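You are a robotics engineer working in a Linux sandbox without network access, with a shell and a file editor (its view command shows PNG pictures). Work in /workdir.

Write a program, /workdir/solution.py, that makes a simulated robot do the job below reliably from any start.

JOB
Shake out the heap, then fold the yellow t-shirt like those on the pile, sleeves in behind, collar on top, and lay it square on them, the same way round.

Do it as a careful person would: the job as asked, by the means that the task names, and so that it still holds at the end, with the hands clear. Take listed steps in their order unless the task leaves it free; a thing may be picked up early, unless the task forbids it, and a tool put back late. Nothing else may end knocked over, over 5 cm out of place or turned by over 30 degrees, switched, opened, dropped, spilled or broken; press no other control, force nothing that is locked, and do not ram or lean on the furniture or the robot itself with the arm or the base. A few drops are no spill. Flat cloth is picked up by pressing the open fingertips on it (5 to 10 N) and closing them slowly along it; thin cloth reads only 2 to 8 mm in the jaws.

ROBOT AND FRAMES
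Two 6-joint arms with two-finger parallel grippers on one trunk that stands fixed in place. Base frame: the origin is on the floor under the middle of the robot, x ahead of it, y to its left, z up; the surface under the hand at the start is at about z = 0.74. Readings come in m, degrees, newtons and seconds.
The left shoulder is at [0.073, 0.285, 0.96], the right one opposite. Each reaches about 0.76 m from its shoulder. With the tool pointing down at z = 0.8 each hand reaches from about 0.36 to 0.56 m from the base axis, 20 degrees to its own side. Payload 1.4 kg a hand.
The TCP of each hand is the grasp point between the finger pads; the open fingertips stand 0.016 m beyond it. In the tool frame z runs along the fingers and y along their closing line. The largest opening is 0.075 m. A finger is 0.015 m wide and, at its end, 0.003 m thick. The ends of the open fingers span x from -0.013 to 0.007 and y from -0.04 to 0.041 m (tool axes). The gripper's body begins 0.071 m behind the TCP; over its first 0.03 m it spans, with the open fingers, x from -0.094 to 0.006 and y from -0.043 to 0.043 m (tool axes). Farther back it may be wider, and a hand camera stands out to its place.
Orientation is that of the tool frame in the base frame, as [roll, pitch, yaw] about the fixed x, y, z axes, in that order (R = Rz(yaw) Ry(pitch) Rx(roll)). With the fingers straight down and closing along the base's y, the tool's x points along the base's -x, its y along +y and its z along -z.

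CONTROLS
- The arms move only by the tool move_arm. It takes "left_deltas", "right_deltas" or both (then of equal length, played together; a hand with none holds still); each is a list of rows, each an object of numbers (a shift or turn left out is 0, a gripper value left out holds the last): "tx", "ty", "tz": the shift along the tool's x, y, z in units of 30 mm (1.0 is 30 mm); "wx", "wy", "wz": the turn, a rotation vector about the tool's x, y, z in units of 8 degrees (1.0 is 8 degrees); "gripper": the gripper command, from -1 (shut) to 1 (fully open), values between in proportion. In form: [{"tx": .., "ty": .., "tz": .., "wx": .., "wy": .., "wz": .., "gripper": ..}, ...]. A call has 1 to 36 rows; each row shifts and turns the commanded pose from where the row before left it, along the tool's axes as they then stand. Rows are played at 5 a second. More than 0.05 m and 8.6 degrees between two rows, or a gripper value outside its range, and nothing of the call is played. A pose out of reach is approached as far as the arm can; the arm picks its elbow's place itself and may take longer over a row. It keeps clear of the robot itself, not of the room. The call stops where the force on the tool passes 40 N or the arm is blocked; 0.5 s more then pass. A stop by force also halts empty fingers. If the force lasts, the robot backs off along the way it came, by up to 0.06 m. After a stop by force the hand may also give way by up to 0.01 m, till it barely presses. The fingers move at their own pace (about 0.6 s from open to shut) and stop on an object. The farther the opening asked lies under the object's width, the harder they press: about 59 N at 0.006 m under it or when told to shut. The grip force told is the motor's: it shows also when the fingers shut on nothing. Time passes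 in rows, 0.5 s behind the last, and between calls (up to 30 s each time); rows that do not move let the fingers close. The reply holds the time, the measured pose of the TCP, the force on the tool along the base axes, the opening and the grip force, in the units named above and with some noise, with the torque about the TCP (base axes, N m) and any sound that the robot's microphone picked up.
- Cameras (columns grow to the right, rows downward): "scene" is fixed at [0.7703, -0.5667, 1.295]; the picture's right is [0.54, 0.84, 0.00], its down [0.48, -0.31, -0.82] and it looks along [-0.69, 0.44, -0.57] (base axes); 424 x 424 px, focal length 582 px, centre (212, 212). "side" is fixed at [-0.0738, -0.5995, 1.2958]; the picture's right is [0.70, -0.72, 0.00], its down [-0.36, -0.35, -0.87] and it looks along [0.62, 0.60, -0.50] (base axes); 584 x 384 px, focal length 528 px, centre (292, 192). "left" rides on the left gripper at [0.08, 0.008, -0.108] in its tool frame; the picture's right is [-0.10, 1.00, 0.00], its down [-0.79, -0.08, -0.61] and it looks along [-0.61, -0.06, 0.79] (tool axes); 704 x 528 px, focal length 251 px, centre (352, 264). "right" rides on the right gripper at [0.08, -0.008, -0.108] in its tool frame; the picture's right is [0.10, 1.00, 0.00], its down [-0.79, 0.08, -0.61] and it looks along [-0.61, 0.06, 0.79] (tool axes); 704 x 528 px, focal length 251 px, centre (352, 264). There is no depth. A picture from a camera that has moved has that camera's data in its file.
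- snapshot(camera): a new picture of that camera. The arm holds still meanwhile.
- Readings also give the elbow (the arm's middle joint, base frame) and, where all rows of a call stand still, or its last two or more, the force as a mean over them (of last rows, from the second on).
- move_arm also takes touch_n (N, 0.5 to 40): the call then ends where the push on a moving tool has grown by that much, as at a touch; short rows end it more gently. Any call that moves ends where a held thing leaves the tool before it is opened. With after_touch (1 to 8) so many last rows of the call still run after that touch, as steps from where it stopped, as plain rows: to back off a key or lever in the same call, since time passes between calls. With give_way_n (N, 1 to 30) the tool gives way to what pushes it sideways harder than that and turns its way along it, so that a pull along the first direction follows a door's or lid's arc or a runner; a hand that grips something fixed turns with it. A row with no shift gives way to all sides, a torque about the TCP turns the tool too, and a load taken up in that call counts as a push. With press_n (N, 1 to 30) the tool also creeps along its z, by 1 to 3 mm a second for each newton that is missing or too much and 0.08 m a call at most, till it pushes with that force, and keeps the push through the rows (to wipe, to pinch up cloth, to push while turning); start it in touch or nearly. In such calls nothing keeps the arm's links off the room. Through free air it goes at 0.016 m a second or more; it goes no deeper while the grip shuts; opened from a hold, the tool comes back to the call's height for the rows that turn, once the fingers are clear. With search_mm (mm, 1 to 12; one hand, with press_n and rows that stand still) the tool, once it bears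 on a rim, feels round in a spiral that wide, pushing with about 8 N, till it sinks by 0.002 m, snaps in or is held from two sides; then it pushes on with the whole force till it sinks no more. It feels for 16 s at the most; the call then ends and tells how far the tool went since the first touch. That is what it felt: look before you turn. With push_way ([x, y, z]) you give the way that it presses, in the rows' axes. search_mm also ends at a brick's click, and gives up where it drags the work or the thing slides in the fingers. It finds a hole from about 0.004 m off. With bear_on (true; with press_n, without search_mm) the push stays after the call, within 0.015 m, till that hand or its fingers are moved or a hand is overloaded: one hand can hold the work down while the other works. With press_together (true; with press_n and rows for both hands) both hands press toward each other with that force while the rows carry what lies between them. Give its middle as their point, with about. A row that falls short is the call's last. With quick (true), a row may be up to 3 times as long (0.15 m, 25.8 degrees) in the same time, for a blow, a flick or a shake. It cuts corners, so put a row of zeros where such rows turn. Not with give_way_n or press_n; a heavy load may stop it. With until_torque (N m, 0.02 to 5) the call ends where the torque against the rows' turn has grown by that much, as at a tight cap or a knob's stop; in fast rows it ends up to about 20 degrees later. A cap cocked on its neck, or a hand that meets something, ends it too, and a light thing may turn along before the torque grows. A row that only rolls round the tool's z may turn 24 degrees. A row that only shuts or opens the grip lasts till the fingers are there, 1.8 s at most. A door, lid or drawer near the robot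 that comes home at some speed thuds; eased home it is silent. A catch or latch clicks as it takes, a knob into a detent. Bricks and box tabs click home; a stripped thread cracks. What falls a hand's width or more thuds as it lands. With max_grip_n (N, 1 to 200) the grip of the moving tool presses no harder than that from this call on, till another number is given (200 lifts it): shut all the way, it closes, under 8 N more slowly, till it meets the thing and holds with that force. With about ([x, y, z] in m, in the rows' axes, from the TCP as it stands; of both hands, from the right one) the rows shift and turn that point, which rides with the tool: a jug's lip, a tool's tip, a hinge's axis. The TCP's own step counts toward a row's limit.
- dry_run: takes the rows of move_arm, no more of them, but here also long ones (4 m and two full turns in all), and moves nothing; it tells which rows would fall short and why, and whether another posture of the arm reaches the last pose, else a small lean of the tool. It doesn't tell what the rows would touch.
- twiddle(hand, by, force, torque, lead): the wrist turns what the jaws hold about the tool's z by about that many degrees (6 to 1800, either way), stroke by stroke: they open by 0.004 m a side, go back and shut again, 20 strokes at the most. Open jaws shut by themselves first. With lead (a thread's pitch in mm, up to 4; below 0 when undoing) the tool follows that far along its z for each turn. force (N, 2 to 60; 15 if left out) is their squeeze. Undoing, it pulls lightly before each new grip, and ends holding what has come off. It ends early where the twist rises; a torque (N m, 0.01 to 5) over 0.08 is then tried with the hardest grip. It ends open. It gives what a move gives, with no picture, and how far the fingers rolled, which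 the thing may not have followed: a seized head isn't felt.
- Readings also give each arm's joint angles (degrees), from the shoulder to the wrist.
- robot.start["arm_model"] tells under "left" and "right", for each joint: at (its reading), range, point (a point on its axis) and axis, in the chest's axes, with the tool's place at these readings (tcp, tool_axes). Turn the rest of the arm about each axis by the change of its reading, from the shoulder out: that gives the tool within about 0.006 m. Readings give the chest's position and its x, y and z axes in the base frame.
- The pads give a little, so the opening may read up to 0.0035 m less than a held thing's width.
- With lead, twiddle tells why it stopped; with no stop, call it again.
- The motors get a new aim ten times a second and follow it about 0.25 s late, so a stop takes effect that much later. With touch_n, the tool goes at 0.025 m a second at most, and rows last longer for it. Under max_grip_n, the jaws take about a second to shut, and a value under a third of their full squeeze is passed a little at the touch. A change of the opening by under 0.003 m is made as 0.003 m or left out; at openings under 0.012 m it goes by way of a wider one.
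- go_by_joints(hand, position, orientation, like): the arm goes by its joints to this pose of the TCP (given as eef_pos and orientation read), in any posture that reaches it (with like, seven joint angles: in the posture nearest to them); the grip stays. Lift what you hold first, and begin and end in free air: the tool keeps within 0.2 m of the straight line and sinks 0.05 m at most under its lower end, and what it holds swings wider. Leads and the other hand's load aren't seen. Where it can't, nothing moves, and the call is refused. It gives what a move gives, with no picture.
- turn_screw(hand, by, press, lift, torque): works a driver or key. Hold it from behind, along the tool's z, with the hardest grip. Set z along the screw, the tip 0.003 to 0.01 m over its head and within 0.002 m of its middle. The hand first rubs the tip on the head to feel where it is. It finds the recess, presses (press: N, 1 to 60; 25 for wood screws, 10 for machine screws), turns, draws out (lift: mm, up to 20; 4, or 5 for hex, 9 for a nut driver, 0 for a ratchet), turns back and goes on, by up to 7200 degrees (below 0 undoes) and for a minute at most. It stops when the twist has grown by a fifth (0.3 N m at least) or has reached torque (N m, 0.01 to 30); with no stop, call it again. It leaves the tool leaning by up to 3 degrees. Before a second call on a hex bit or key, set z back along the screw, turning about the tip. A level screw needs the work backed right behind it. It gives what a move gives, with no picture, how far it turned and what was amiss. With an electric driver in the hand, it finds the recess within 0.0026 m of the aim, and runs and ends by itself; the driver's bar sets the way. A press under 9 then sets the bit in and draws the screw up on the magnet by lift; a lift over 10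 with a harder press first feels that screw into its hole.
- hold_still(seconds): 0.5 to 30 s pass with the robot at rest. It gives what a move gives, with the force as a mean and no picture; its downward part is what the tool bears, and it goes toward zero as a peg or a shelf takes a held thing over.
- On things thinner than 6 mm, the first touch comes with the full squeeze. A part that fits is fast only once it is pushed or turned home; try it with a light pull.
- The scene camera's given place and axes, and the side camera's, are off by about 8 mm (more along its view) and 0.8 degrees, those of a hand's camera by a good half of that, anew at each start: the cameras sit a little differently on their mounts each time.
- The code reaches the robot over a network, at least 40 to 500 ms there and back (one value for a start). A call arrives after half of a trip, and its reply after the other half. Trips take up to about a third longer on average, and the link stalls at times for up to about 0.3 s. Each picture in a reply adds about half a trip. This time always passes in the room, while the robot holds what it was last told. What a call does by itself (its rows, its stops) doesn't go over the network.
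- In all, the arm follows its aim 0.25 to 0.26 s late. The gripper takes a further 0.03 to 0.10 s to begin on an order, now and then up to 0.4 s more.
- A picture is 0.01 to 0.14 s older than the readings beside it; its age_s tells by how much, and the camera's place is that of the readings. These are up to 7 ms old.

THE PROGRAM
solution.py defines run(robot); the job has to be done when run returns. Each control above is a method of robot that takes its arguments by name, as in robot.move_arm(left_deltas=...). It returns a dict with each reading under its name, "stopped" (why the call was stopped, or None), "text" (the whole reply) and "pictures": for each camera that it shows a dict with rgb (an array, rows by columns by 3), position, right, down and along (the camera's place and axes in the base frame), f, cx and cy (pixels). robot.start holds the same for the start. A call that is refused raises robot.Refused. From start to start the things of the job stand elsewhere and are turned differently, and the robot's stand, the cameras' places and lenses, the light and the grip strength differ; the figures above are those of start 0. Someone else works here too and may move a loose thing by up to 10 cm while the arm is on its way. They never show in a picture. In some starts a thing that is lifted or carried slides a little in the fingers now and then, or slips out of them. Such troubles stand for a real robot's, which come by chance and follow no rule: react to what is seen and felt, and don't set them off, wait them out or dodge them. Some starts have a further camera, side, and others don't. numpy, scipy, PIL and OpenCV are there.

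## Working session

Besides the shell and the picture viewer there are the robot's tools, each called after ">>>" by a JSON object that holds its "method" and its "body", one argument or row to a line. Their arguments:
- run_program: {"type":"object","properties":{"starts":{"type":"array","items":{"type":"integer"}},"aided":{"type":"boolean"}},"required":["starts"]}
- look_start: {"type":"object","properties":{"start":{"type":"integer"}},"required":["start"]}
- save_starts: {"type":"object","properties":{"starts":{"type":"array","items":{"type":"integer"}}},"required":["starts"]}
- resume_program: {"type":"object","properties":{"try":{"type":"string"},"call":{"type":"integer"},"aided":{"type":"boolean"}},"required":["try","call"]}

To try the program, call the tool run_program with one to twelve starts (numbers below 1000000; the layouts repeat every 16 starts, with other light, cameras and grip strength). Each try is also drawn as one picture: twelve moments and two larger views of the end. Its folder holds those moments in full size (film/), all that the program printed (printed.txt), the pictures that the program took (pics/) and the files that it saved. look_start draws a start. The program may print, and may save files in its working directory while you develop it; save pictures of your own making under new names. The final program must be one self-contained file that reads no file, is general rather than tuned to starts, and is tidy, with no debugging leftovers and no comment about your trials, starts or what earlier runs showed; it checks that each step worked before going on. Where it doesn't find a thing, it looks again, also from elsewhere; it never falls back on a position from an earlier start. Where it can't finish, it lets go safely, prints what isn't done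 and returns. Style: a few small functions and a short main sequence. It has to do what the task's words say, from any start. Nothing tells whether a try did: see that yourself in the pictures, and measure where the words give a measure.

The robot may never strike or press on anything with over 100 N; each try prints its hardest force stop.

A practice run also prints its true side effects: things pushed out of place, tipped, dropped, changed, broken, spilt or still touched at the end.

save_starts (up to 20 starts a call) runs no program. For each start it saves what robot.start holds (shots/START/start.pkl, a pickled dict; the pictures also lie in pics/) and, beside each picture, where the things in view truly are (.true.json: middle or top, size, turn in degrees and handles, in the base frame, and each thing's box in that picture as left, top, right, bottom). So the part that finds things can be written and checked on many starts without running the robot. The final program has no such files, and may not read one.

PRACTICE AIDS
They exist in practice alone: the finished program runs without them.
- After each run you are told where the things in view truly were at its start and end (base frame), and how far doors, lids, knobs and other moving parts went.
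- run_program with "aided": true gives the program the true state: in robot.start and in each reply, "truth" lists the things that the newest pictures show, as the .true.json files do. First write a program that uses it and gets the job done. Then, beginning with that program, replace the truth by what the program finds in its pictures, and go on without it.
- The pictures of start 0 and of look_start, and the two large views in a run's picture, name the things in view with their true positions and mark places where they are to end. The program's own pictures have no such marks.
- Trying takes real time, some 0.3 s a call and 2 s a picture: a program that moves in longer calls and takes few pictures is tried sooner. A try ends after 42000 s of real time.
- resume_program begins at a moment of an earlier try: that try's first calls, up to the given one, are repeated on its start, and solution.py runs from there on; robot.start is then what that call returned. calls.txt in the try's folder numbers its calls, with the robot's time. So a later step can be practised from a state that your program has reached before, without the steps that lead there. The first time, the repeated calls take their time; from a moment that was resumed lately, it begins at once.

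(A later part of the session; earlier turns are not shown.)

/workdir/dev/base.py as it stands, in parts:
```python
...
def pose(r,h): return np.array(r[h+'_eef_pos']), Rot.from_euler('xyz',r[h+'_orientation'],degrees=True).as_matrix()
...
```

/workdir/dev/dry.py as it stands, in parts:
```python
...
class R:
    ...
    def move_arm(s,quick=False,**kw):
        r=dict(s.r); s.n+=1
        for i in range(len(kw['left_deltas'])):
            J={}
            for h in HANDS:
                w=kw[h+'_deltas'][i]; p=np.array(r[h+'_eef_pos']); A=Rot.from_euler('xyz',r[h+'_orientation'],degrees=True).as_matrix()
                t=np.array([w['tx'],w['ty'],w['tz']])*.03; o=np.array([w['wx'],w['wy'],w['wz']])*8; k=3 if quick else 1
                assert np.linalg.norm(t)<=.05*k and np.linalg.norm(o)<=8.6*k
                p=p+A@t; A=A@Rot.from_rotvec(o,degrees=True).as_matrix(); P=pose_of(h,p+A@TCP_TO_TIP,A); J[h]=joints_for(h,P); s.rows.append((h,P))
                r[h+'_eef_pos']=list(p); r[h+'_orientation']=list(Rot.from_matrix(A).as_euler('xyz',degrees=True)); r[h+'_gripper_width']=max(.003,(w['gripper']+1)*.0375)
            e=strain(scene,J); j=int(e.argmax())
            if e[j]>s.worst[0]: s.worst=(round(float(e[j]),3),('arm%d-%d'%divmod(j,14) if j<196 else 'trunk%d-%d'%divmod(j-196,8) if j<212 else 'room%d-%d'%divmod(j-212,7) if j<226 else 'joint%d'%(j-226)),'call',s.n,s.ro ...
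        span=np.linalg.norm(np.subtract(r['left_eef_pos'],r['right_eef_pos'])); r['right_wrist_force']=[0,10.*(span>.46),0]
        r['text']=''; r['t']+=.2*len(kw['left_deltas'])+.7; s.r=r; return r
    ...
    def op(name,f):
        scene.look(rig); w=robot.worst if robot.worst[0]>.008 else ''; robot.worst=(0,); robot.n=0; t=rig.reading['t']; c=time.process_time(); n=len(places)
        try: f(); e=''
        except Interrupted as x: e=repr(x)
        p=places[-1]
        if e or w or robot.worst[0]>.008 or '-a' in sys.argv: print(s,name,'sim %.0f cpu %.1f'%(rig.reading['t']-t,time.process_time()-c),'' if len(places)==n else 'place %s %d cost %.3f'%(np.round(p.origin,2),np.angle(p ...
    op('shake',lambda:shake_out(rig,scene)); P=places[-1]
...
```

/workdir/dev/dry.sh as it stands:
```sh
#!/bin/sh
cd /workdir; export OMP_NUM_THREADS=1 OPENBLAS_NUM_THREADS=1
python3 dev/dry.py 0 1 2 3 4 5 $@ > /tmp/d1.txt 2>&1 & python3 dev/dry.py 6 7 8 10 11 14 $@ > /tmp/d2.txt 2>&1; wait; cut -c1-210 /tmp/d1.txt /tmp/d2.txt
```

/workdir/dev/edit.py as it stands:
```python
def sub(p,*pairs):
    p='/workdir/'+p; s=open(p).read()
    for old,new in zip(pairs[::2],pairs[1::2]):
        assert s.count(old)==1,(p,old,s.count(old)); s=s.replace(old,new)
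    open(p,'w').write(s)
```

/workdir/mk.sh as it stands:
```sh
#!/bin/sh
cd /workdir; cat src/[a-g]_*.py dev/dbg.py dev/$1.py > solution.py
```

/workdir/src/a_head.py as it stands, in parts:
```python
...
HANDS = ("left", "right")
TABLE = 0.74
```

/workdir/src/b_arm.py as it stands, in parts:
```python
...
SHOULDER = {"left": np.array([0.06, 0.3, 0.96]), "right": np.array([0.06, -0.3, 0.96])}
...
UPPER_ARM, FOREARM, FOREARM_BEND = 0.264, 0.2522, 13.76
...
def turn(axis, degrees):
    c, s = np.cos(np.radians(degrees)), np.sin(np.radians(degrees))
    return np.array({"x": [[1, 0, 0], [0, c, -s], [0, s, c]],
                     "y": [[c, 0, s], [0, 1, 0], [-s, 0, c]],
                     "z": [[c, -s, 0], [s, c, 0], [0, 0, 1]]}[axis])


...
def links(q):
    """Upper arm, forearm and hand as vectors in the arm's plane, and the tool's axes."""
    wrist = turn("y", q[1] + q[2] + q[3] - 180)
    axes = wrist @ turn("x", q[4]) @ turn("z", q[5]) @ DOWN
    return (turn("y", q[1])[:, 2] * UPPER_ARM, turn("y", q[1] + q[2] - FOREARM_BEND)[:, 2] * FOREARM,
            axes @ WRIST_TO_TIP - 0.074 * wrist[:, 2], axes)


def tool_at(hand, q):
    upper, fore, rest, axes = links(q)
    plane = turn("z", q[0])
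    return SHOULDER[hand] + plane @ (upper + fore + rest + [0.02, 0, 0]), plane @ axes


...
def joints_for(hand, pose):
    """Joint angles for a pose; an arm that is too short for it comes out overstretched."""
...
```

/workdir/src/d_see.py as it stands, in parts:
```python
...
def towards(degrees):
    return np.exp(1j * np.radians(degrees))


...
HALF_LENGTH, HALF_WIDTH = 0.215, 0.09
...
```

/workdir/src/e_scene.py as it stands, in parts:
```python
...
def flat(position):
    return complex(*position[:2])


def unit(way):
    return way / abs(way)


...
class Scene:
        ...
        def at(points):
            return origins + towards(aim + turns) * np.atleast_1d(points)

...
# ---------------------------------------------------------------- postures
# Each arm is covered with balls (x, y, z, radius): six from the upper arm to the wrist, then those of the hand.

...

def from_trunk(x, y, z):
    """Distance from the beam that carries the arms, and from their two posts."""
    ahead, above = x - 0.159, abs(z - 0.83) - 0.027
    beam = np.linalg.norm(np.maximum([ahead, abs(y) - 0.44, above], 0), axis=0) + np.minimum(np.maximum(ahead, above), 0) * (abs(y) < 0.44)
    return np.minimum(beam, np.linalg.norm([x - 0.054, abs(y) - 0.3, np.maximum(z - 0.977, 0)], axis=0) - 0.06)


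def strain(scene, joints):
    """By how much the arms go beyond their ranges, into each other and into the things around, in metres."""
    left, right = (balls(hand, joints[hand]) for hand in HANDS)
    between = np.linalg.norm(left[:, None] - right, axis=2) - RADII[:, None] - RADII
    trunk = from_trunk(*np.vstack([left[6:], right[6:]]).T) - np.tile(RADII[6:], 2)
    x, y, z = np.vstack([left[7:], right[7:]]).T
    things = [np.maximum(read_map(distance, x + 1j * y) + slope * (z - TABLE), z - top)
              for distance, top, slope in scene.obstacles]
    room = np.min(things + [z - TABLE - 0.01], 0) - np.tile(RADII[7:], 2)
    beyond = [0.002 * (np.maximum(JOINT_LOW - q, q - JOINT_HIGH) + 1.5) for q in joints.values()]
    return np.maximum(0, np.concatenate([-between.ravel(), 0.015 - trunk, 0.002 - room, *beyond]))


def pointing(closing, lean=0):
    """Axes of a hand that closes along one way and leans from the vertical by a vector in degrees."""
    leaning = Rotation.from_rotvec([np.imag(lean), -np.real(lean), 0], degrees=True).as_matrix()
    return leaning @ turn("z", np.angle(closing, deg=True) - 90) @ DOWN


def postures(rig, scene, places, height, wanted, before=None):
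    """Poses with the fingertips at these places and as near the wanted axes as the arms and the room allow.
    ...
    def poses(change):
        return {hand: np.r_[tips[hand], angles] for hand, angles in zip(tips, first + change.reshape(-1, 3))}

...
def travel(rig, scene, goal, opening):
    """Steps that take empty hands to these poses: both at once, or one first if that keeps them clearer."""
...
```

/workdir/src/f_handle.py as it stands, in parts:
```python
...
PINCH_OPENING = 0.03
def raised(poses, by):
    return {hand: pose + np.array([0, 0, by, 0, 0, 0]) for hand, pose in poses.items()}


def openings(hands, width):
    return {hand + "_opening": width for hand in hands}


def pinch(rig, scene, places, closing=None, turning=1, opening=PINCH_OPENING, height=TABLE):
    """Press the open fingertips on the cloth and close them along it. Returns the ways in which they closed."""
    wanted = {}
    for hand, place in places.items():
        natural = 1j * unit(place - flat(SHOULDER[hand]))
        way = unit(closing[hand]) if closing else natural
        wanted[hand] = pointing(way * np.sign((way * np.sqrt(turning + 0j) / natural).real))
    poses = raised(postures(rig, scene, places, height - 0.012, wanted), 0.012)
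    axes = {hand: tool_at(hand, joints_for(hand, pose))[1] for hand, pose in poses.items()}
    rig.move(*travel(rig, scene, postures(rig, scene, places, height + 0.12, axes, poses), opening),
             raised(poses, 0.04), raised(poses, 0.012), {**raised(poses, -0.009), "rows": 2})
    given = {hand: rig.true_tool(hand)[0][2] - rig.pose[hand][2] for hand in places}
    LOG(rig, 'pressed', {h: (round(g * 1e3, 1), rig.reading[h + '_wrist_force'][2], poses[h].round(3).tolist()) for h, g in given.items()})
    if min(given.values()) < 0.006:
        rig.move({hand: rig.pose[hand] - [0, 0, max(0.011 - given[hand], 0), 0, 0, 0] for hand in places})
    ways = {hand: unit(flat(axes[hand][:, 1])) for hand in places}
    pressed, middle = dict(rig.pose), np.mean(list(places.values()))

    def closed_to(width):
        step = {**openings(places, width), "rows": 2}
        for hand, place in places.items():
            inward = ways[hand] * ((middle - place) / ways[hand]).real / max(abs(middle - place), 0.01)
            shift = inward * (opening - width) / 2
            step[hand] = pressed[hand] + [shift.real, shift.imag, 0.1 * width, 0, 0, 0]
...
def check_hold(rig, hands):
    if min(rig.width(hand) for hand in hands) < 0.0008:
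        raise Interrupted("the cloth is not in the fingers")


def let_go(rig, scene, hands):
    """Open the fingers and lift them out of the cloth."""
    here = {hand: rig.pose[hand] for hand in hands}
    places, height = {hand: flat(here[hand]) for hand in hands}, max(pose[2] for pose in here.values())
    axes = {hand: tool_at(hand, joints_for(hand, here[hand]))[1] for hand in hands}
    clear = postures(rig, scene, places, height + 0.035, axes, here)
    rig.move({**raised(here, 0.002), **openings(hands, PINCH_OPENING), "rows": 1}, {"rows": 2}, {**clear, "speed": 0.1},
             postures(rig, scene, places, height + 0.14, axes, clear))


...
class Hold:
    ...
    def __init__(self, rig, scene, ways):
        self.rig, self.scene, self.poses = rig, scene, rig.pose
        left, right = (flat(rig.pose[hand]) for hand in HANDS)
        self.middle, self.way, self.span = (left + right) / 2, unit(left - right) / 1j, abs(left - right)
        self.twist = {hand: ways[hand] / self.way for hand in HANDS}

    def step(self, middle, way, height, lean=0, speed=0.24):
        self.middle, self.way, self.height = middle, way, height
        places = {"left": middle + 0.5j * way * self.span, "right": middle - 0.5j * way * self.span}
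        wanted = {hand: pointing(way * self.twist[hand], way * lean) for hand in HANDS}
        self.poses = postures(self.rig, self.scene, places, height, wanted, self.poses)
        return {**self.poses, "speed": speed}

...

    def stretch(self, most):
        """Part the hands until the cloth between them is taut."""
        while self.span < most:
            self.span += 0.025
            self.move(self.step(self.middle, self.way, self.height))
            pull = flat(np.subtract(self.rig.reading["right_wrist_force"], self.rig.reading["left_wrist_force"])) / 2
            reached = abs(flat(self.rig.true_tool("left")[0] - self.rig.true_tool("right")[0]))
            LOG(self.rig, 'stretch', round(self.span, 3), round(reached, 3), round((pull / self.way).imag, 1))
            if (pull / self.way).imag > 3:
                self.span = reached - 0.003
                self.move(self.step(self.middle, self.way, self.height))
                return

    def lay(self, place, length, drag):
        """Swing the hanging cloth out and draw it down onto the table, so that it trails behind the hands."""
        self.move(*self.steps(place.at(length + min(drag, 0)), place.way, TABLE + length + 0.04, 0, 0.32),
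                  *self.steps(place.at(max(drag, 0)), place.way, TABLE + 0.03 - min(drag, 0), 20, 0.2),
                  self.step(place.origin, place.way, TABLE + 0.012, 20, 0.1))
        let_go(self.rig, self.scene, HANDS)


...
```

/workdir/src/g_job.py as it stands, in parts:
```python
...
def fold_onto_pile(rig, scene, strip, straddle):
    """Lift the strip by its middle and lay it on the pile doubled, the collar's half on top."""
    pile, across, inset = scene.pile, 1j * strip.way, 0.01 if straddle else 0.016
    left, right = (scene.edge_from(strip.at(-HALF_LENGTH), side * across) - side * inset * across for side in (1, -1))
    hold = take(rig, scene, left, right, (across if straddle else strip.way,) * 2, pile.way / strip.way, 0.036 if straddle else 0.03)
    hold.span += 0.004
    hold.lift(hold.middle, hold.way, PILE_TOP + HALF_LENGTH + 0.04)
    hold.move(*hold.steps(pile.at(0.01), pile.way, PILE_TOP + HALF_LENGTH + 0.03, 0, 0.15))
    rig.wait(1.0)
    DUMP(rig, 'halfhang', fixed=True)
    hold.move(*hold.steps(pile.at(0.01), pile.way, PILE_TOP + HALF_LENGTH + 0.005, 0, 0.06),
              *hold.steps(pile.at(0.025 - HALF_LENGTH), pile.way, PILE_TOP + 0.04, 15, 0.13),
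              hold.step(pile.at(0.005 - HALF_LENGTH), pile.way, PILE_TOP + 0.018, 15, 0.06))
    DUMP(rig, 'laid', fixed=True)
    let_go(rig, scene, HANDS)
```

```bash
cd /workdir && python3 - <<'EOF'
exec(open('dev/edit.py').read())
s=open('src/e_scene.py').read()
a=s.index('# Each arm is covered'); b=s.index('def from_trunk')
s=s[:a]+'''# Each arm is covered with balls (x, y, z, radius) in the axes of its upper arm, forearm, wrist and tool.

BALLS = [np.array(part) for part in (
    [[0, 0, 0.1, 0.06], [0, 0, 0.167, 0.057], [0, 0, 0.231, 0.07]],
    [[-0.06, 0, 0.033, 0.104], [0, 0, 0.14, 0.056], [-0.007, 0, 0.206, 0.058], [0.006, 0, 0.252, 0.063]],
    [[0.066, 0, -0.076, 0.047]],
    [[-0.012, 0, -0.025, 0.034], [-0.002, 0.03, -0.07, 0.019], [-0.002, -0.03, -0.07, 0.019], [-0.077, 0.024, -0.082, 0.026],
     [-0.077, -0.024, -0.082, 0.026], [-0.055, 0, -0.17, 0.042], [0.09, 0, -0.138, 0.019], [0.027, 0, -0.143, 0.021]])]
RADII = np.vstack(BALLS)[:, 3]
OF_HAND, BEHIND_FINGERS = slice(8, None), slice(9, None)


def balls(hand, q):
    upper, fore, rest, axes = links(q)
    frames = [(0, turn("y", q[1])), (upper, turn("y", q[1] + q[2] - FOREARM_BEND)),
              (upper + fore, turn("y", q[1] + q[2] + q[3] - 180)), (upper + fore + rest, axes)]
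    centres = np.vstack([origin + part[:, :3] @ frame.T for part, (origin, frame) in zip(BALLS, frames)])
    return SHOULDER[hand] + (centres + [0.02, 0, 0]) @ turn("z", q[0]).T


'''+s[b:]
open('src/e_scene.py','w').write(s)
sub('src/e_scene.py','np.vstack([left[6:], right[6:]]).T) - np.tile(RADII[6:], 2)','np.vstack([left[OF_HAND], right[OF_HAND]]).T) - np.tile(RADII[OF_HAND], 2)',
'np.vstack([left[7:], right[7:]]).T','np.vstack([left[BEHIND_FINGERS], right[BEHIND_FINGERS]]).T','np.tile(RADII[7:], 2)','np.tile(RADII[BEHIND_FINGERS], 2)',
'[-between.ravel()','[-0.014 - between.ravel()')
sub('src/f_handle.py','''    rig.move(*travel(rig, scene, postures(rig, scene, places, height + 0.12, axes, poses), opening),
             raised(poses, 0.04), raised(poses, 0.012), {**raised(poses, -0.009), "rows": 2})
''','''    top, *way_down = way_up(rig, scene, poses, (0.012, 0.04, 0.08, 0.12))[::-1]
    rig.move(*travel(rig, scene, top, opening), *way_down, {**raised(poses, -0.009), "rows": 2})
''','''    axes = {hand: tool_at(hand, joints_for(hand, pose))[1] for hand, pose in poses.items()}
''','''''','''unit(flat(axes[hand][:, 1])) for hand in places}''','''unit(flat(axes[:, 1])) for hand, axes in axes_at(poses).items()}''',
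'''def pinch(''','''def axes_at(poses):
    return {hand: tool_at(hand, joints_for(hand, pose))[1] for hand, pose in poses.items()}


def way_up(rig, scene, poses, heights):
    """Poses straight above these, turned no more than need be."""
    places, axes = {hand: flat(pose) for hand, pose in poses.items()}, axes_at(poses)
    floor, way = max(pose[2] for pose in poses.values()), [poses]
    for height in heights:
        way.append(postures(rig, scene, places, floor + height, axes, way[-1]))
    return way[1:]


def pinch(''',
'''    places, height = {hand: flat(here[hand]) for hand in hands}, max(pose[2] for pose in here.values())
    axes = {hand: tool_at(hand, joints_for(hand, here[hand]))[1] for hand in hands}
    clear = postures(rig, scene, places, height + 0.035, axes, here)
    rig.move({**raised(here, 0.002), **openings(hands, PINCH_OPENING), "rows": 1}, {"rows": 2}, {**clear, "speed": 0.1},
             postures(rig, scene, places, height + 0.14, axes, clear))
''','''    rig.move({**raised(here, 0.002), **openings(hands, PINCH_OPENING), "rows": 1}, {"rows": 2},
             *way_up(rig, scene, here, (0.015, 0.035, 0.07, 0.105, 0.14)))
''')
s=open('src/f_handle.py').read()
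a=s.index('    def step(self'); b=s.index('    def stretch')
s=s[:a]+'''    def step(self, middle, way, height, lean=0):
        self.middle, self.way, self.height, self.lean = middle, way, height, lean
        places = {"left": middle + 0.5j * way * self.span, "right": middle - 0.5j * way * self.span}
        wanted = {hand: pointing(way * self.twist[hand], way * lean) for hand in HANDS}
        self.poses = postures(self.rig, self.scene, places, height, wanted, self.poses)
        return self.poses

    def steps(self, middle, way, height, lean=0, speed=0.22):
        """Steps of one row each along a straight line; they keep the span while the hands turn."""
        start, first, low, leaning = self.middle, self.way, self.height, self.lean
        angle = np.angle(way / first, deg=True)
        count = int(max(abs(angle) / 7, np.hypot(abs(middle - start), height - low) / (0.2 * speed))) + 1
        return [self.step(start + part * (middle - start), first * towards(part * angle), low + part * (height - low),
                          leaning + part * (lean - leaning)) for part in np.arange(1, count + 1) / count]

    def move(self, *steps, quick=False):
        self.rig.move(*steps, quick=quick)
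        check_hold(self.rig, HANDS)

    def lift(self, middle, way, height):
        self.move(*self.steps(self.middle, self.way, self.height + 0.085), *self.steps(middle, way, height))

'''+s[b:]
open('src/f_handle.py','w').write(s)
sub('src/f_handle.py','''        self.twist = {hand''','''        self.height, self.lean = rig.pose["right"][2], 0
        self.twist = {hand''','''                  self.step(place.origin, place.way, TABLE + 0.012, 20, 0.1))''','''                  *self.steps(place.origin, place.way, TABLE + 0.012, 20, 0.1), quick=True)''',
'TABLE + length + 0.04, 0, 0.32)','TABLE + length + 0.04, 0, 0.36)')
sub('src/g_job.py','hold.step(pile.at(0.005 - HALF_LENGTH)','*hold.steps(pile.at(0.005 - HALF_LENGTH)')
sub('dev/dry.py',"('arm%d-%d'%divmod(j,14) if j<196 else 'trunk%d-%d'%divmod(j-196,8) if j<212 else 'room%d-%d'%divmod(j-212,7) if j<226 else 'joint%d'%(j-226))","('arm%d-%d'%divmod(j,16) if j<256 else 'trunk%d-%d'%divmod(j-256,8) if j<272 else 'room%d-%d'%divmod(j-272,7) if j<286 else 'joint%d'%(j-286))",
"if e or w or robot.worst[0]>.008 or","if e or w or robot.worst[0]>(.0125 if 'trunk' in str(robot.worst) else .006) or", "robot.worst if robot.worst[0]>.008 else robot.worst[0],e","robot.worst if robot.worst[0]>.006 else robot.worst[0],e")
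EOF
./mk.sh exp6 && time dev/dry.sh -v; python3 dev/dry.py 0 -v -a | cut -c1-100
```

```text
1 sides0 sim 23 cpu 1.8 place (0.19-0.13j) -14 cost 0.005 (0.008, 'trunk0-6', 'call', 3, [0.2, -0.01, 0.72, -11.59, -16.95, 54.17], [0.57, -0.01, 0.73, 27.4, -13.85, -25.5])  ('LOOK', (0.01, 'trunk1-6', 'call',
1 sides1 sim 24 cpu 2.0 place (0.19-0.13j) -14 cost 0.005 (0.011, 'arm6-3', 'call', 1, [0.19, -0.01, 0.84, -17.0, -3.17, 16.07], [0.57, -0.01, 0.84, 37.13, -3.26, -22.04])  
1 pile0 sim 23 cpu 1.9  (0.007, 'arm11-11', 'call', 6, [0.27, 0.29, 0.81, 10.76, -21.97, -111.51], [0.2, 0.15, 0.81, 0.98, 8.67, -17.41])  
2 sides0 sim 22 cpu 1.5 place (0.21-0.22j) -10 cost 0.001 0.005  ('LOOK', (0.01, 'trunk0-6', 'call', 3, [0.19, -0.11, 0.72, -14.57, -6.71, 18.3], [0.21, -0.39, 0.72, -20.21, 2.06, -5.58]))
2 pile0 sim 22 cpu 1.9  0.002  ('LOOK', (0.009, 'trunk0-2', 'call', 1, [0.21, -0.16, 0.74, -1.19, -4.38, -1.22], [0.58, -0.16, 0.74, 34.57, -3.53, -5.34]))
3 sides0 sim 22 cpu 1.6 place (0.22-0.2j) -10 cost 0.000 (0.007, 'arm6-3', 'call', 4, [0.21, -0.14, 0.79, -5.32, -19.1, 67.14], [0.59, -0.14, 0.79, 19.61, -6.81, -15.27])  
3 sides1 sim 23 cpu 1.9 place (0.22-0.2j) -10 cost 0.000 (0.015, 'arm7-3', 'call', 4, [0.23, -0.14, 0.91, 15.5, -10.62, -22.29], [0.59, -0.16, 0.91, 29.2, 9.14, -13.8])  
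4 sides1 sim 22 cpu 1.8 place (0.21-0.2j) -10 cost 0.000 (0.008, 'arm7-3', 'call', 4, [0.23, -0.15, 0.92, 17.5, -8.76, -25.97], [0.59, -0.17, 0.93, 31.46, 14.56, -18.56])  
5 sides0 sim 23 cpu 2.0 place (0.19-0.19j) -20 cost 0.005 0.006  ('LOOK', (0.009, 'trunk0-2', 'call', 3, [0.18, -0.12, 0.72, -15.29, -10.29, 28.5], [0.2, -0.38, 0.72, -20.58, -0.41, 1.03]))
5 sides1 sim 0 cpu 0.1 place (0.19-0.19j) -20 cost 0.005 0 Interrupted('out of reach') 
6 sides0 sim 23 cpu 1.6 place (0.22-0.2j) -10 cost 0.000 (0.007, 'arm6-3', 'call', 4, [0.21, -0.14, 0.79, -5.32, -19.1, 67.14], [0.59, -0.14, 0.79, 19.61, -6.81, -15.27])  
6 sides1 sim 23 cpu 1.9 place (0.22-0.2j) -10 cost 0.000 (0.015, 'arm7-3', 'call', 4, [0.23, -0.14, 0.91, 15.5, -10.62, -22.29], [0.59, -0.16, 0.91, 29.2, 9.14, -13.8])  
7 flat sim 25 cpu 1.5 place (0.2-0.25j) 0 cost 0.054 (0.007, 'room1-3', 'call', 4, [0.52, -0.07, 0.78, 22.53, 1.42, 5.5], [0.59, -0.33, 0.78, 12.9, 15.47, 53.96])  
7 sides0 sim 22 cpu 1.7 place (0.2-0.22j) -10 cost 0.001 0.004  ('LOOK', (0.01, 'trunk0-6', 'call', 3, [0.19, -0.11, 0.72, -14.57, -6.71, 18.3], [0.21, -0.39, 0.72, -20.21, 2.06, -5.58]))
7 pile0 sim 24 cpu 2.1  (0.012, 'arm7-7', 'call', 6, [0.21, 0.16, 0.83, -2.26, 3.3, -17.88], [0.24, 0.02, 0.83, 12.54, 1.12, -111.53])  ('LOOK', (0.009, 'trunk0-2', 'call', 1, [0.21, -0.16, 0.74, -1.19, -4.39, 
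8 sides0 sim 23 cpu 1.8 place (0.19-0.22j) -14 cost 0.004 0.005  ('LOOK', (0.01, 'trunk0-6', 'call', 3, [0.19, -0.11, 0.72, -14.57, -6.71, 18.3], [0.21, -0.39, 0.72, -20.21, 2.06, -5.58]))
8 pile0 sim 23 cpu 1.7  0.002  ('LOOK', (0.009, 'trunk0-2', 'call', 1, [0.21, -0.16, 0.74, -0.39, -4.74, -1.62], [0.58, -0.16, 0.74, 8.44, 19.15, -111.44]))
10 sides0 sim 22 cpu 1.5 place (0.21-0.2j) -10 cost 0.000 (0.008, 'arm7-2', 'call', 5, [0.19, -0.3, 0.92, 32.7, -17.6, 81.99], [0.56, -0.36, 0.92, 19.07, 6.81, 7.41])  
10 sides1 sim 22 cpu 1.7 place (0.21-0.2j) -10 cost 0.000 (0.007, 'arm12-1', 'call', 5, [0.2, -0.3, 0.92, 42.94, -33.87, -10.64], [0.56, -0.36, 0.92, 17.54, 17.92, 5.74])  
11 sides0 sim 22 cpu 1.6 place (0.22-0.2j) -10 cost 0.000 (0.007, 'arm6-3', 'call', 4, [0.21, -0.14, 0.79, -5.32, -19.1, 67.14], [0.59, -0.14, 0.79, 19.61, -6.81, -15.27])  
11 sides1 sim 23 cpu 1.9 place (0.22-0.2j) -10 cost 0.000 (0.015, 'arm7-3', 'call', 4, [0.23, -0.14, 0.91, 15.5, -10.62, -22.29], [0.59, -0.16, 0.91, 29.2, 9.14, -13.8])  
14 sleeveR sim 29 cpu 2.1 place (0.33-0.36j) 35 cost 0.023 (0.008, 'arm7-2', 'call', 4, [0.26, -0.17, 0.87, 13.12, -6.47, -7.5], [0.6, -0.29, 0.87, 21.24, 6.23, -3.28])  
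14 sides0 sim 22 cpu 1.6 place (0.22-0.2j) -10 cost 0.000 (0.007, 'arm7-2', 'call', 5, [0.2, -0.3, 0.92, 30.12, -16.56, 84.53], [0.57, -0.36, 0.92, 18.2, 11.88, -3.34])  ('LOOK', (0.012, 'trunk0-2', 'call', 3, 
14 sides1 sim 22 cpu 1.7 place (0.22-0.2j) -10 cost 0.000 (0.017, 'arm7-2', 'call', 4, [0.23, -0.18, 0.91, 20.78, -12.23, -25.25], [0.59, -0.18, 0.91, 34.09, 10.96, -12.91])  
0 shake sim 58 cpu 1.1 place (0.3-0.32j) 25 cost 0.013 0.001  
0 sleeveL sim 27 cpu 1.4 place (0.3-0.32j) 25 cost 0.013 0.001  
0 sleeveR sim 27 cpu 1.7 place (0.3-0.32j) 25 cost 0.013 0.004  
0 flat sim 24 cpu 2.0 place (0.24-0.3j) 10 cost 0.007 0.004  
0 flat2 sim 24 cpu 2.0 place (0.24-0.3j) 10 cost 0.007 0.006  
0 sides0 sim 22 cpu 1.6 place (0.24-0.2j) -10 cost 0.001 0.004  
0 sides1 sim 21 cpu 1.6 place (0.24-0.2j) -10 cost 0.001 0.006  
0 pile0 sim 21 cpu 1.6  0.001  
0 pile1 sim 21 cpu 1.6  0.001  
real	1m48.024s
user	3m33.057s
sys	0m0.259s
```

```bash
cd /workdir && ./mk.sh exp6 && python3 -c "import ast;ast.parse(open('solution.py').read())" && cat src/f_handle.py | sed -n 1,140p
```

```text
# ---------------------------------------------------------------- handling cloth

PINCH_OPENING = 0.03


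def raised(poses, by):
    return {hand: pose + np.array([0, 0, by, 0, 0, 0]) for hand, pose in poses.items()}


def openings(hands, width):
    return {hand + "_opening": width for hand in hands}


def axes_at(poses):
    return {hand: tool_at(hand, joints_for(hand, pose))[1] for hand, pose in poses.items()}


def way_up(rig, scene, poses, heights):
    """Poses straight above these, turned no more than need be."""
    places, axes = {hand: flat(pose) for hand, pose in poses.items()}, axes_at(poses)
    floor, way = max(pose[2] for pose in poses.values()), [poses]
    for height in heights:
        way.append(postures(rig, scene, places, floor + height, axes, way[-1]))
    return way[1:]


def pinch(rig, scene, places, closing=None, turning=1, opening=PINCH_OPENING, height=TABLE):
    """Press the open fingertips on the cloth and close them along it. Returns the ways in which they closed."""
    wanted = {}
    for hand, place in places.items():
        natural = 1j * unit(place - flat(SHOULDER[hand]))
        way = unit(closing[hand]) if closing else natural
        wanted[hand] = pointing(way * np.sign((way * np.sqrt(turning + 0j) / natural).real))
    poses = raised(postures(rig, scene, places, height - 0.012, wanted), 0.012)
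    top, *way_down = way_up(rig, scene, poses, (0.012, 0.04, 0.08, 0.12))[::-1]
    rig.move(*travel(rig, scene, top, opening), *way_down, {**raised(poses, -0.009), "rows": 2})
    given = {hand: rig.true_tool(hand)[0][2] - rig.pose[hand][2] for hand in places}
    LOG(rig, 'pressed', {h: (round(g * 1e3, 1), rig.reading[h + '_wrist_force'][2], poses[h].round(3).tolist()) for h, g in given.items()})
    if min(given.values()) < 0.006:
        rig.move({hand: rig.pose[hand] - [0, 0, max(0.011 - given[hand], 0), 0, 0, 0] for hand in places})
    ways = {hand: unit(flat(axes[:, 1])) for hand, axes in axes_at(poses).items()}
    pressed, middle = dict(rig.pose), np.mean(list(places.values()))

    def closed_to(width):
        step = {**openings(places, width), "rows": 2}
        for hand, place in places.items():
            inward = ways[hand] * ((middle - place) / ways[hand]).real / max(abs(middle - place), 0.01)
            shift = inward * (opening - width) / 2
            step[hand] = pressed[hand] + [shift.real, shift.imag, 0.1 * width, 0, 0, 0]
        return step

    rig.move(closed_to((opening + 0.013) / 2), closed_to(0.013), {**closed_to(0), "rows": 1}, {"rows": 2})
    LOG(rig, 'shut', [(h, rig.width(h)) for h in places])
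    check_hold(rig, places)
    return ways


def check_hold(rig, hands):
    if min(rig.width(hand) for hand in hands) < 0.0008:
        raise Interrupted("the cloth is not in the fingers")


def let_go(rig, scene, hands):
    """Open the fingers and lift them out of the cloth."""
    here = {hand: rig.pose[hand] for hand in hands}
    rig.move({**raised(here, 0.002), **openings(hands, PINCH_OPENING), "rows": 1}, {"rows": 2},
             *way_up(rig, scene, here, (0.015, 0.035, 0.07, 0.105, 0.14)))


def shake(rig, hands):
    top = {hand: rig.pose[hand] for hand in hands}
    rig.move(*[raised(top, -0.11), {}, top, {}] * 2, quick=True)
    check_hold(rig, hands)


class Hold:
    """Both hands holding the cloth. Its way points across the line between them, with the left hand on the left."""

    def __init__(self, rig, scene, ways):
        self.rig, self.scene, self.poses = rig, scene, rig.pose
        left, right = (flat(rig.pose[hand]) for hand in HANDS)
        self.middle, self.way, self.span = (left + right) / 2, unit(left - right) / 1j, abs(left - right)
        self.height, self.lean = rig.pose["right"][2], 0
        self.twist = {hand: ways[hand] / self.way for hand in HANDS}

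    def step(self, middle, way, height, lean=0):
        self.middle, self.way, self.height, self.lean = middle, way, height, lean
        places = {"left": middle + 0.5j * way * self.span, "right": middle - 0.5j * way * self.span}
        wanted = {hand: pointing(way * self.twist[hand], way * lean) for hand in HANDS}
        self.poses = postures(self.rig, self.scene, places, height, wanted, self.poses)
        return self.poses

    def steps(self, middle, way, height, lean=0, speed=0.22):
        """Steps of one row each along a straight line; they keep the span while the hands turn."""
        start, first, low, leaning = self.middle, self.way, self.height, self.lean
        angle = np.angle(way / first, deg=True)
        count = int(max(abs(angle) / 7, np.hypot(abs(middle - start), height - low) / (0.2 * speed))) + 1
        return [self.step(start + part * (middle - start), first * towards(part * angle), low + part * (height - low),
                          leaning + part * (lean - leaning)) for part in np.arange(1, count + 1) / count]

    def move(self, *steps, quick=False):
        self.rig.move(*steps, quick=quick)
        check_hold(self.rig, HANDS)

    def lift(self, middle, way, height):
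        self.move(*self.steps(self.middle, self.way, self.height + 0.085), *self.steps(middle, way, height))

    def stretch(self, most):
        """Part the hands until the cloth between them is taut."""
        while self.span < most:
            self.span += 0.025
            self.move(self.step(self.middle, self.way, self.height))
            pull = flat(np.subtract(self.rig.reading["right_wrist_force"], self.rig.reading["left_wrist_force"])) / 2
            reached = abs(flat(self.rig.true_tool("left")[0] - self.rig.true_tool("right")[0]))
            LOG(self.rig, 'stretch', round(self.span, 3), round(reached, 3), round((pull / self.way).imag, 1))
            if (pull / self.way).imag > 3:
                self.span = reached - 0.003
                self.move(self.step(self.middle, self.way, self.height))
                return

    def lay(self, place, length, drag):
        """Swing the hanging cloth out and draw it down onto the table, so that it trails behind the hands."""
        self.move(*self.steps(place.at(length + min(drag, 0)), place.way, TABLE + length + 0.04, 0, 0.36),
                  *self.steps(place.at(max(drag, 0)), place.way, TABLE + 0.03 - min(drag, 0), 20, 0.2),
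                  *self.steps(place.origin, place.way, TABLE + 0.012, 20, 0.1), quick=True)
        let_go(self.rig, self.scene, HANDS)


def take(rig, scene, left, right, closing=None, turning=1, opening=PINCH_OPENING):
    closing = closing and dict(zip(HANDS, closing))
    return Hold(rig, scene, pinch(rig, scene, {"left": left, "right": right}, closing, turning, opening))


def put_down(rig, scene):
    """After a mishap, lower whatever still hangs from a hand onto the free table, and let go."""
    shut = [hand for hand in HANDS if rig.opening[hand] < 0.01]
    holding = [hand for hand in shut if rig.width(hand) >= 0.0008 and rig.pose[hand][2] > TABLE + 0.1]
    if holding:
```

View /workdir/dev/m2.png

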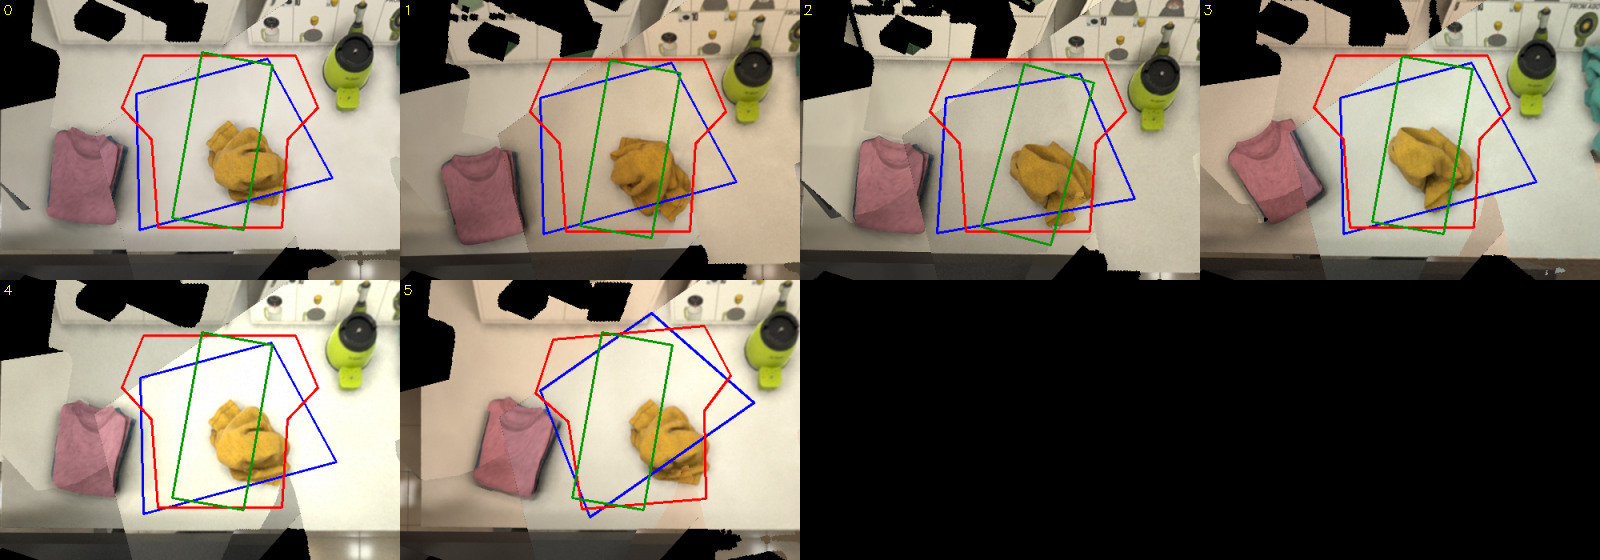

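>>> {"method": "run_program", "body": {
  "starts": [0,1,2,3,4,5,6,7,8,9,10,11],
  "aided": true
}}

```text
start 0: the program ran to its end; ended at 461 s after 187 calls; force stops 0; side effects: none; picture: runs/011_start0/film.png
truly, at the start (base frame, m): yellow t-shirt middle [0.434, -0.311, 0.772], its own corners (two of the hem, then the upper outer ends) [[0.43, -0.232, 0.741], [0.438, -0.304, 0.741], [0.336, -0.36, 0.741], [0.511, -0.256, 0.741]], the middle of its top edge [0.412, -0.395, 0.745], 20% lying open; folded pink t-shirt middle [0.438, 0.077, 0.771], turned -69.0 degrees; folded blue t-shirt middle [0.446, 0.086, 0.75], turned -72.0 degrees
truly, at the end (base frame, m): yellow t-shirt middle [0.319, -0.264, 0.748], its own corners (two of the hem, then the upper outer ends) [[0.352, -0.53, 0.742], [0.378, -0.272, 0.742], [0.173, -0.049, 0.727], [0.511, -0.338, 0.743]], the middle of its top edge [0.373, -0.121, 0.743], 53% lying open; folded pink t-shirt middle [0.438, 0.077, 0.771], turned -69.0 degrees; folded blue t-shirt middle [0.446, 0.086, 0.75], turned -72.0 degrees
0 shake shake sleeves flat sides flat! flat! flat! shake

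start 1: the program ran to its end; ended at 258 s after 109 calls; force stops 0; side effects: none; picture: runs/011_start1/film.png
truly, at the start (base frame, m): yellow t-shirt middle [0.334, -0.211, 0.772], its own corners (two of the hem, then the upper outer ends) [[0.33, -0.132, 0.741], [0.338, -0.204, 0.741], [0.236, -0.26, 0.741], [0.411, -0.156, 0.741]], the middle of its top edge [0.312, -0.295, 0.745], 20% lying open; folded pink t-shirt middle [0.327, 0.176, 0.771], turned -118.0 degrees; folded blue t-shirt middle [0.336, 0.18, 0.75], turned -121.0 degrees; mini blender base middle [0.539, -0.453, 0.782], turned -90.0 degrees; hair towel middle [0.502, -0.661, 0.761], its own corners [[0.578, -0.585, 0.743], [0.51, -0.642, 0.743], [0.363, -0.607, 0.778], [0.466, -0.784, 0.746]], 28% lying open
truly, at the end (base frame, m): yellow t-shirt middle [0.281, -0.225, 0.751], its own corners (two of the hem, then the upper outer ends) [[0.219, 0.038, 0.742], [0.37, -0.098, 0.742], [0.323, -0.409, 0.741], [0.339, -0.193, 0.741]], the middle of its top edge [0.306, -0.406, 0.742], 42% lying open; folded pink t-shirt middle [0.327, 0.176, 0.771], turned -118.0 degrees; folded blue t-shirt middle [0.336, 0.18, 0.75], turned -121.0 degrees
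1 shake shake shake! shake!

start 2: the program ran to its end; ended at 423 s after 164 calls; force stops 0; side effects: none; picture: runs/011_start2/film.png
truly, at the start (base frame, m): yellow t-shirt middle [0.362, -0.358, 0.774], its own corners (two of the hem, then the upper outer ends) [[0.318, -0.351, 0.741], [0.368, -0.331, 0.742], [0.478, -0.349, 0.741], [0.322, -0.416, 0.741]], the middle of its top edge [0.392, -0.359, 0.796], 18% lying open; folded pink t-shirt middle [0.338, 0.029, 0.771], turned -109.0 degrees; folded blue t-shirt middle [0.347, 0.031, 0.75], turned -112.0 degrees; mini blender base middle [0.589, -0.603, 0.782], turned -90.0 degrees
truly, at the end (base frame, m): yellow t-shirt middle [0.401, -0.227, 0.751], its own corners (two of the hem, then the upper outer ends) [[0.218, -0.099, 0.76], [0.208, -0.39, 0.75], [0.489, -0.391, 0.741], [0.473, -0.038, 0.741]], the middle of its top edge [0.573, -0.195, 0.742], 75% lying open; folded pink t-shirt middle [0.338, 0.029, 0.771], turned -110.0 degrees; folded blue t-shirt middle [0.347, 0.031, 0.75], turned -112.0 degrees
2 shake sleeves flat! flat! shake! shake flat flat

start 3: the program ran to its end; ended at 461 s after 178 calls; force stops 0; side effects: none; picture: runs/011_start3/film.png
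truly, at the start (base frame, m): yellow t-shirt middle [0.384, -0.311, 0.772], its own corners (two of the hem, then the upper outer ends) [[0.38, -0.232, 0.741], [0.388, -0.304, 0.741], [0.286, -0.36, 0.741], [0.461, -0.256, 0.741]], the middle of its top edge [0.362, -0.395, 0.745], 20% lying open; folded pink t-shirt middle [0.329, 0.084, 0.771], turned -102.0 degrees; folded blue t-shirt middle [0.339, 0.082, 0.75], turned -104.0 degrees; mini blender base middle [0.589, -0.553, 0.782], turned -90.0 degrees
truly, at the end (base frame, m): yellow t-shirt middle [0.359, -0.249, 0.769], its own corners (two of the hem, then the upper outer ends) [[0.378, -0.241, 0.741], [0.33, -0.356, 0.741], [0.448, -0.289, 0.751], [0.309, -0.224, 0.798]], the middle of its top edge [0.39, -0.308, 0.798], 19% lying open; folded pink t-shirt middle [0.329, 0.084, 0.771], turned -102.0 degrees; folded blue t-shirt middle [0.339, 0.082, 0.75], turned -104.0 degrees
3 shake! shake shake! shake! shake shake!

start 4: the program ran to its end; ended at 206 s after 99 calls; force stops 1, the hardest at 40 N; side effects: none; picture: runs/011_start4/film.png
truly, at the start (base frame, m): yellow t-shirt middle [0.362, -0.358, 0.774], its own corners (two of the hem, then the upper outer ends) [[0.318, -0.351, 0.741], [0.368, -0.331, 0.742], [0.478, -0.349, 0.741], [0.322, -0.416, 0.741]], the middle of its top edge [0.392, -0.359, 0.796], 18% lying open; folded pink t-shirt middle [0.341, 0.036, 0.771], turned -106.0 degrees; folded blue t-shirt middle [0.351, 0.037, 0.75], turned -109.0 degrees; mini blender base middle [0.589, -0.603, 0.782], turned -90.0 degrees
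truly, at the end (base frame, m): yellow t-shirt middle [0.332, -0.305, 0.749], its own corners (two of the hem, then the upper outer ends) [[0.423, -0.565, 0.743], [0.456, -0.324, 0.744], [0.201, -0.124, 0.741], [0.466, -0.302, 0.741]], the middle of its top edge [0.296, -0.147, 0.742], 46% lying open; folded pink t-shirt middle [0.341, 0.036, 0.771], turned -106.0 degrees; folded blue t-shirt middle [0.351, 0.037, 0.75], turned -109.0 degrees
Interrupted("stopped in row 4 (right hand): the arm was blocked (hand on the robot's body); the commanded pose is now the measured one")

start 5: the program ran to its end; ended at 320 s after 134 calls; force stops 0; side effects: none; picture: runs/011_start5/film.png
truly, at the start (base frame, m): yellow t-shirt middle [0.312, -0.308, 0.774], its own corners (two of the hem, then the upper outer ends) [[0.268, -0.301, 0.741], [0.318, -0.281, 0.742], [0.428, -0.299, 0.741], [0.272, -0.366, 0.741]], the middle of its top edge [0.342, -0.309, 0.796], 18% lying open; folded pink t-shirt middle [0.381, 0.074, 0.771], turned -94.0 degrees; folded blue t-shirt middle [0.391, 0.073, 0.75], turned -96.0 degrees; mini blender base middle [0.539, -0.553, 0.782], turned -90.0 degrees
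truly, at the end (base frame, m): yellow t-shirt middle [0.291, -0.274, 0.75], its own corners (two of the hem, then the upper outer ends) [[0.438, -0.174, 0.742], [0.199, -0.014, 0.747], [0.319, -0.198, 0.741], [0.331, -0.497, 0.741]], the middle of its top edge [0.335, -0.418, 0.742], 50% lying open; folded pink t-shirt middle [0.381, 0.074, 0.771], turned -94.0 degrees; folded blue t-shirt middle [0.391, 0.073, 0.75], turned -96.0 degrees
5 shake sleeves shake! shake shake! shake!

start 6: the program ran to its end; ended at 168 s after 79 calls; force stops 0; side effects: kid tee is still touched; picture: runs/011_start6/film.png
truly, at the start (base frame, m): yellow t-shirt middle [0.366, -0.305, 0.772], its own corners (two of the hem, then the upper outer ends) [[0.37, -0.384, 0.741], [0.362, -0.312, 0.741], [0.464, -0.255, 0.741], [0.289, -0.36, 0.741]], the middle of its top edge [0.388, -0.221, 0.745], 21% lying open; folded pink t-shirt middle [0.34, 0.098, 0.771], turned -97.0 degrees; folded blue t-shirt middle [0.35, 0.094, 0.75], turned -100.0 degrees; mini blender base middle [0.589, -0.553, 0.782], turned -90.0 degrees
truly, at the end (base frame, m): yellow t-shirt middle [0.41, -0.177, 0.776], its own corners (two of the hem, then the upper outer ends) [[0.248, -0.029, 0.761], [0.255, -0.297, 0.746], [0.499, -0.334, 0.741], [0.483, -0.079, 0.801]], the middle of its top edge [0.579, -0.171, 0.81], 55% lying open; leaflet middle [0.774, -0.038, 0.873], turned -90.0 degrees; folded pink t-shirt middle [0.34, 0.098, 0.771], turned -97.0 degrees; folded blue t-shirt middle [0.35, 0.094, 0.75], turned -100.0 degrees; mini blender base middle [0.589, -0.553, 0.782], turned -90.0 degrees
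Interrupted('left hand out of reach, approached as far as the arm can: row 4 (row 4: the arm would meet the other arm; short by 0.024 m and 0.0 degree

start 7: the program ran to its end; ended at 152 s after 68 calls; force stops 0; side effects: kid tee is still touched; picture: runs/011_start7/film.png
truly, at the start (base frame, m): yellow t-shirt middle [0.334, -0.311, 0.772], its own corners (two of the hem, then the upper outer ends) [[0.33, -0.232, 0.741], [0.338, -0.304, 0.741], [0.236, -0.36, 0.741], [0.411, -0.256, 0.741]], the middle of its top edge [0.312, -0.395, 0.745], 20% lying open; folded pink t-shirt middle [0.296, 0.096, 0.771], turned -79.0 degrees; folded blue t-shirt middle [0.306, 0.108, 0.75], turned -81.0 degrees; mini blender base middle [0.539, -0.553, 0.782], turned -90.0 degrees
truly, at the end (base frame, m): yellow t-shirt middle [0.338, -0.271, 0.764], its own corners (two of the hem, then the upper outer ends) [[0.394, -0.313, 0.741], [0.425, -0.294, 0.742], [0.336, -0.168, 0.741], [0.339, -0.26, 0.751]], the middle of its top edge [0.245, -0.244, 0.742], 23% lying open; folded pink t-shirt middle [0.296, 0.096, 0.771], turned -79.0 degrees; folded blue t-shirt middle [0.306, 0.108, 0.75], turned -81.0 degrees
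7 shake! shake!

start 8: the program ran to its end; ended at 411 s after 182 calls; force stops 0; side effects: none; picture: runs/011_start8/film.png
truly, at the start (base frame, m): yellow t-shirt middle [0.338, -0.308, 0.774], its own corners (two of the hem, then the upper outer ends) [[0.382, -0.315, 0.741], [0.332, -0.335, 0.742], [0.222, -0.317, 0.741], [0.378, -0.25, 0.741]], the middle of its top edge [0.308, -0.307, 0.796], 18% lying open; folded pink t-shirt middle [0.312, 0.086, 0.771], turned -96.0 degrees; folded blue t-shirt middle [0.322, 0.083, 0.75], turned -99.0 degrees; mini blender base middle [0.539, -0.553, 0.782], turned -90.0 degrees
truly, at the end (base frame, m): yellow t-shirt middle [0.28, -0.258, 0.751], its own corners (two of the hem, then the upper outer ends) [[0.227, -0.032, 0.742], [0.278, -0.194, 0.742], [0.286, -0.515, 0.741], [0.388, -0.108, 0.749]], the middle of its top edge [0.376, -0.358, 0.742], 48% lying open; folded pink t-shirt middle [0.312, 0.086, 0.771], turned -96.0 degrees; folded blue t-shirt middle [0.322, 0.083, 0.75], turned -99.0 degrees
8 shake shake shake shake shake

start 9: the program ran to its end; ended at 206 s after 78 calls; force stops 0; side effects: none; picture: runs/011_start9/film.png
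truly, at the start (base frame, m): yellow t-shirt middle [0.334, -0.211, 0.772], its own corners (two of the hem, then the upper outer ends) [[0.33, -0.132, 0.741], [0.338, -0.204, 0.741], [0.236, -0.26, 0.741], [0.411, -0.156, 0.741]], the middle of its top edge [0.312, -0.295, 0.745], 20% lying open; folded pink t-shirt middle [0.382, 0.174, 0.771], turned -65.0 degrees; folded blue t-shirt middle [0.39, 0.18, 0.75], turned -68.0 degrees; mini blender base middle [0.539, -0.453, 0.782], turned -90.0 degrees; hair towel middle [0.502, -0.661, 0.761], its own corners [[0.578, -0.585, 0.743], [0.51, -0.642, 0.743], [0.363, -0.607, 0.778], [0.466, -0.784, 0.746]], 28% lying open
truly, at the end (base frame, m): yellow t-shirt middle [0.291, -0.193, 0.748], its own corners (two of the hem, then the upper outer ends) [[0.249, -0.451, 0.742], [0.374, -0.226, 0.753], [0.201, 0.049, 0.752], [0.441, -0.319, 0.745]], the middle of its top edge [0.404, -0.073, 0.745], 53% lying open; folded pink t-shirt middle [0.382, 0.174, 0.771], turned -65.0 degrees; folded blue t-shirt middle [0.39, 0.18, 0.75], turned -68.0 degrees
9 shake shake! shake!

start 10: the program ran to its end; ended at 434 s after 163 calls; force stops 0; side effects: none; picture: runs/011_start10/film.png
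truly, at the start (base frame, m): yellow t-shirt middle [0.388, -0.258, 0.774], its own corners (two of the hem, then the upper outer ends) [[0.432, -0.265, 0.741], [0.382, -0.285, 0.742], [0.272, -0.267, 0.741], [0.428, -0.2, 0.741]], the middle of its top edge [0.358, -0.257, 0.796], 18% lying open; folded pink t-shirt middle [0.364, 0.12, 0.771], turned -58.0 degrees; folded blue t-shirt middle [0.37, 0.125, 0.75], turned -60.0 degrees; mini blender base middle [0.589, -0.503, 0.782], turned -90.0 degrees
truly, at the end (base frame, m): yellow t-shirt middle [0.36, -0.265, 0.764], its own corners (two of the hem, then the upper outer ends) [[0.373, -0.232, 0.746], [0.319, -0.131, 0.742], [0.432, -0.315, 0.741], [0.432, -0.269, 0.745]], the middle of its top edge [0.317, -0.291, 0.742], 23% lying open; folded pink t-shirt middle [0.364, 0.12, 0.771], turned -58.0 degrees; folded blue t-shirt middle [0.37, 0.125, 0.75], turned -60.0 degrees
10 shake! shake shake sleeves shake shake!

start 11: the program ran to its end; ended at 419 s after 179 calls; force stops 0; side effects: none; picture: runs/011_start11/film.png
truly, at the start (base frame, m): yellow t-shirt middle [0.366, -0.305, 0.772], its own corners (two of the hem, then the upper outer ends) [[0.37, -0.384, 0.741], [0.362, -0.312, 0.741], [0.464, -0.256, 0.741], [0.289, -0.36, 0.741]], the middle of its top edge [0.388, -0.221, 0.745], 21% lying open; folded pink t-shirt middle [0.358, 0.084, 0.771], turned -99.0 degrees; folded blue t-shirt middle [0.367, 0.081, 0.75], turned -102.0 degrees; mini blender base middle [0.589, -0.553, 0.782], turned -90.0 degrees
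truly, at the end (base frame, m): yellow t-shirt middle [0.332, -0.26, 0.747], its own corners (two of the hem, then the upper outer ends) [[0.565, -0.385, 0.751], [0.468, -0.086, 0.759], [0.202, -0.181, 0.744], [0.325, -0.484, 0.754]], the middle of its top edge [0.292, -0.238, 0.747], 69% lying open; folded pink t-shirt middle [0.358, 0.084, 0.771], turned -99.0 degrees; folded blue t-shirt middle [0.367, 0.081, 0.75], turned -102.0 degrees
11 shake sleeves flat! shake! shake shake sleeves
```

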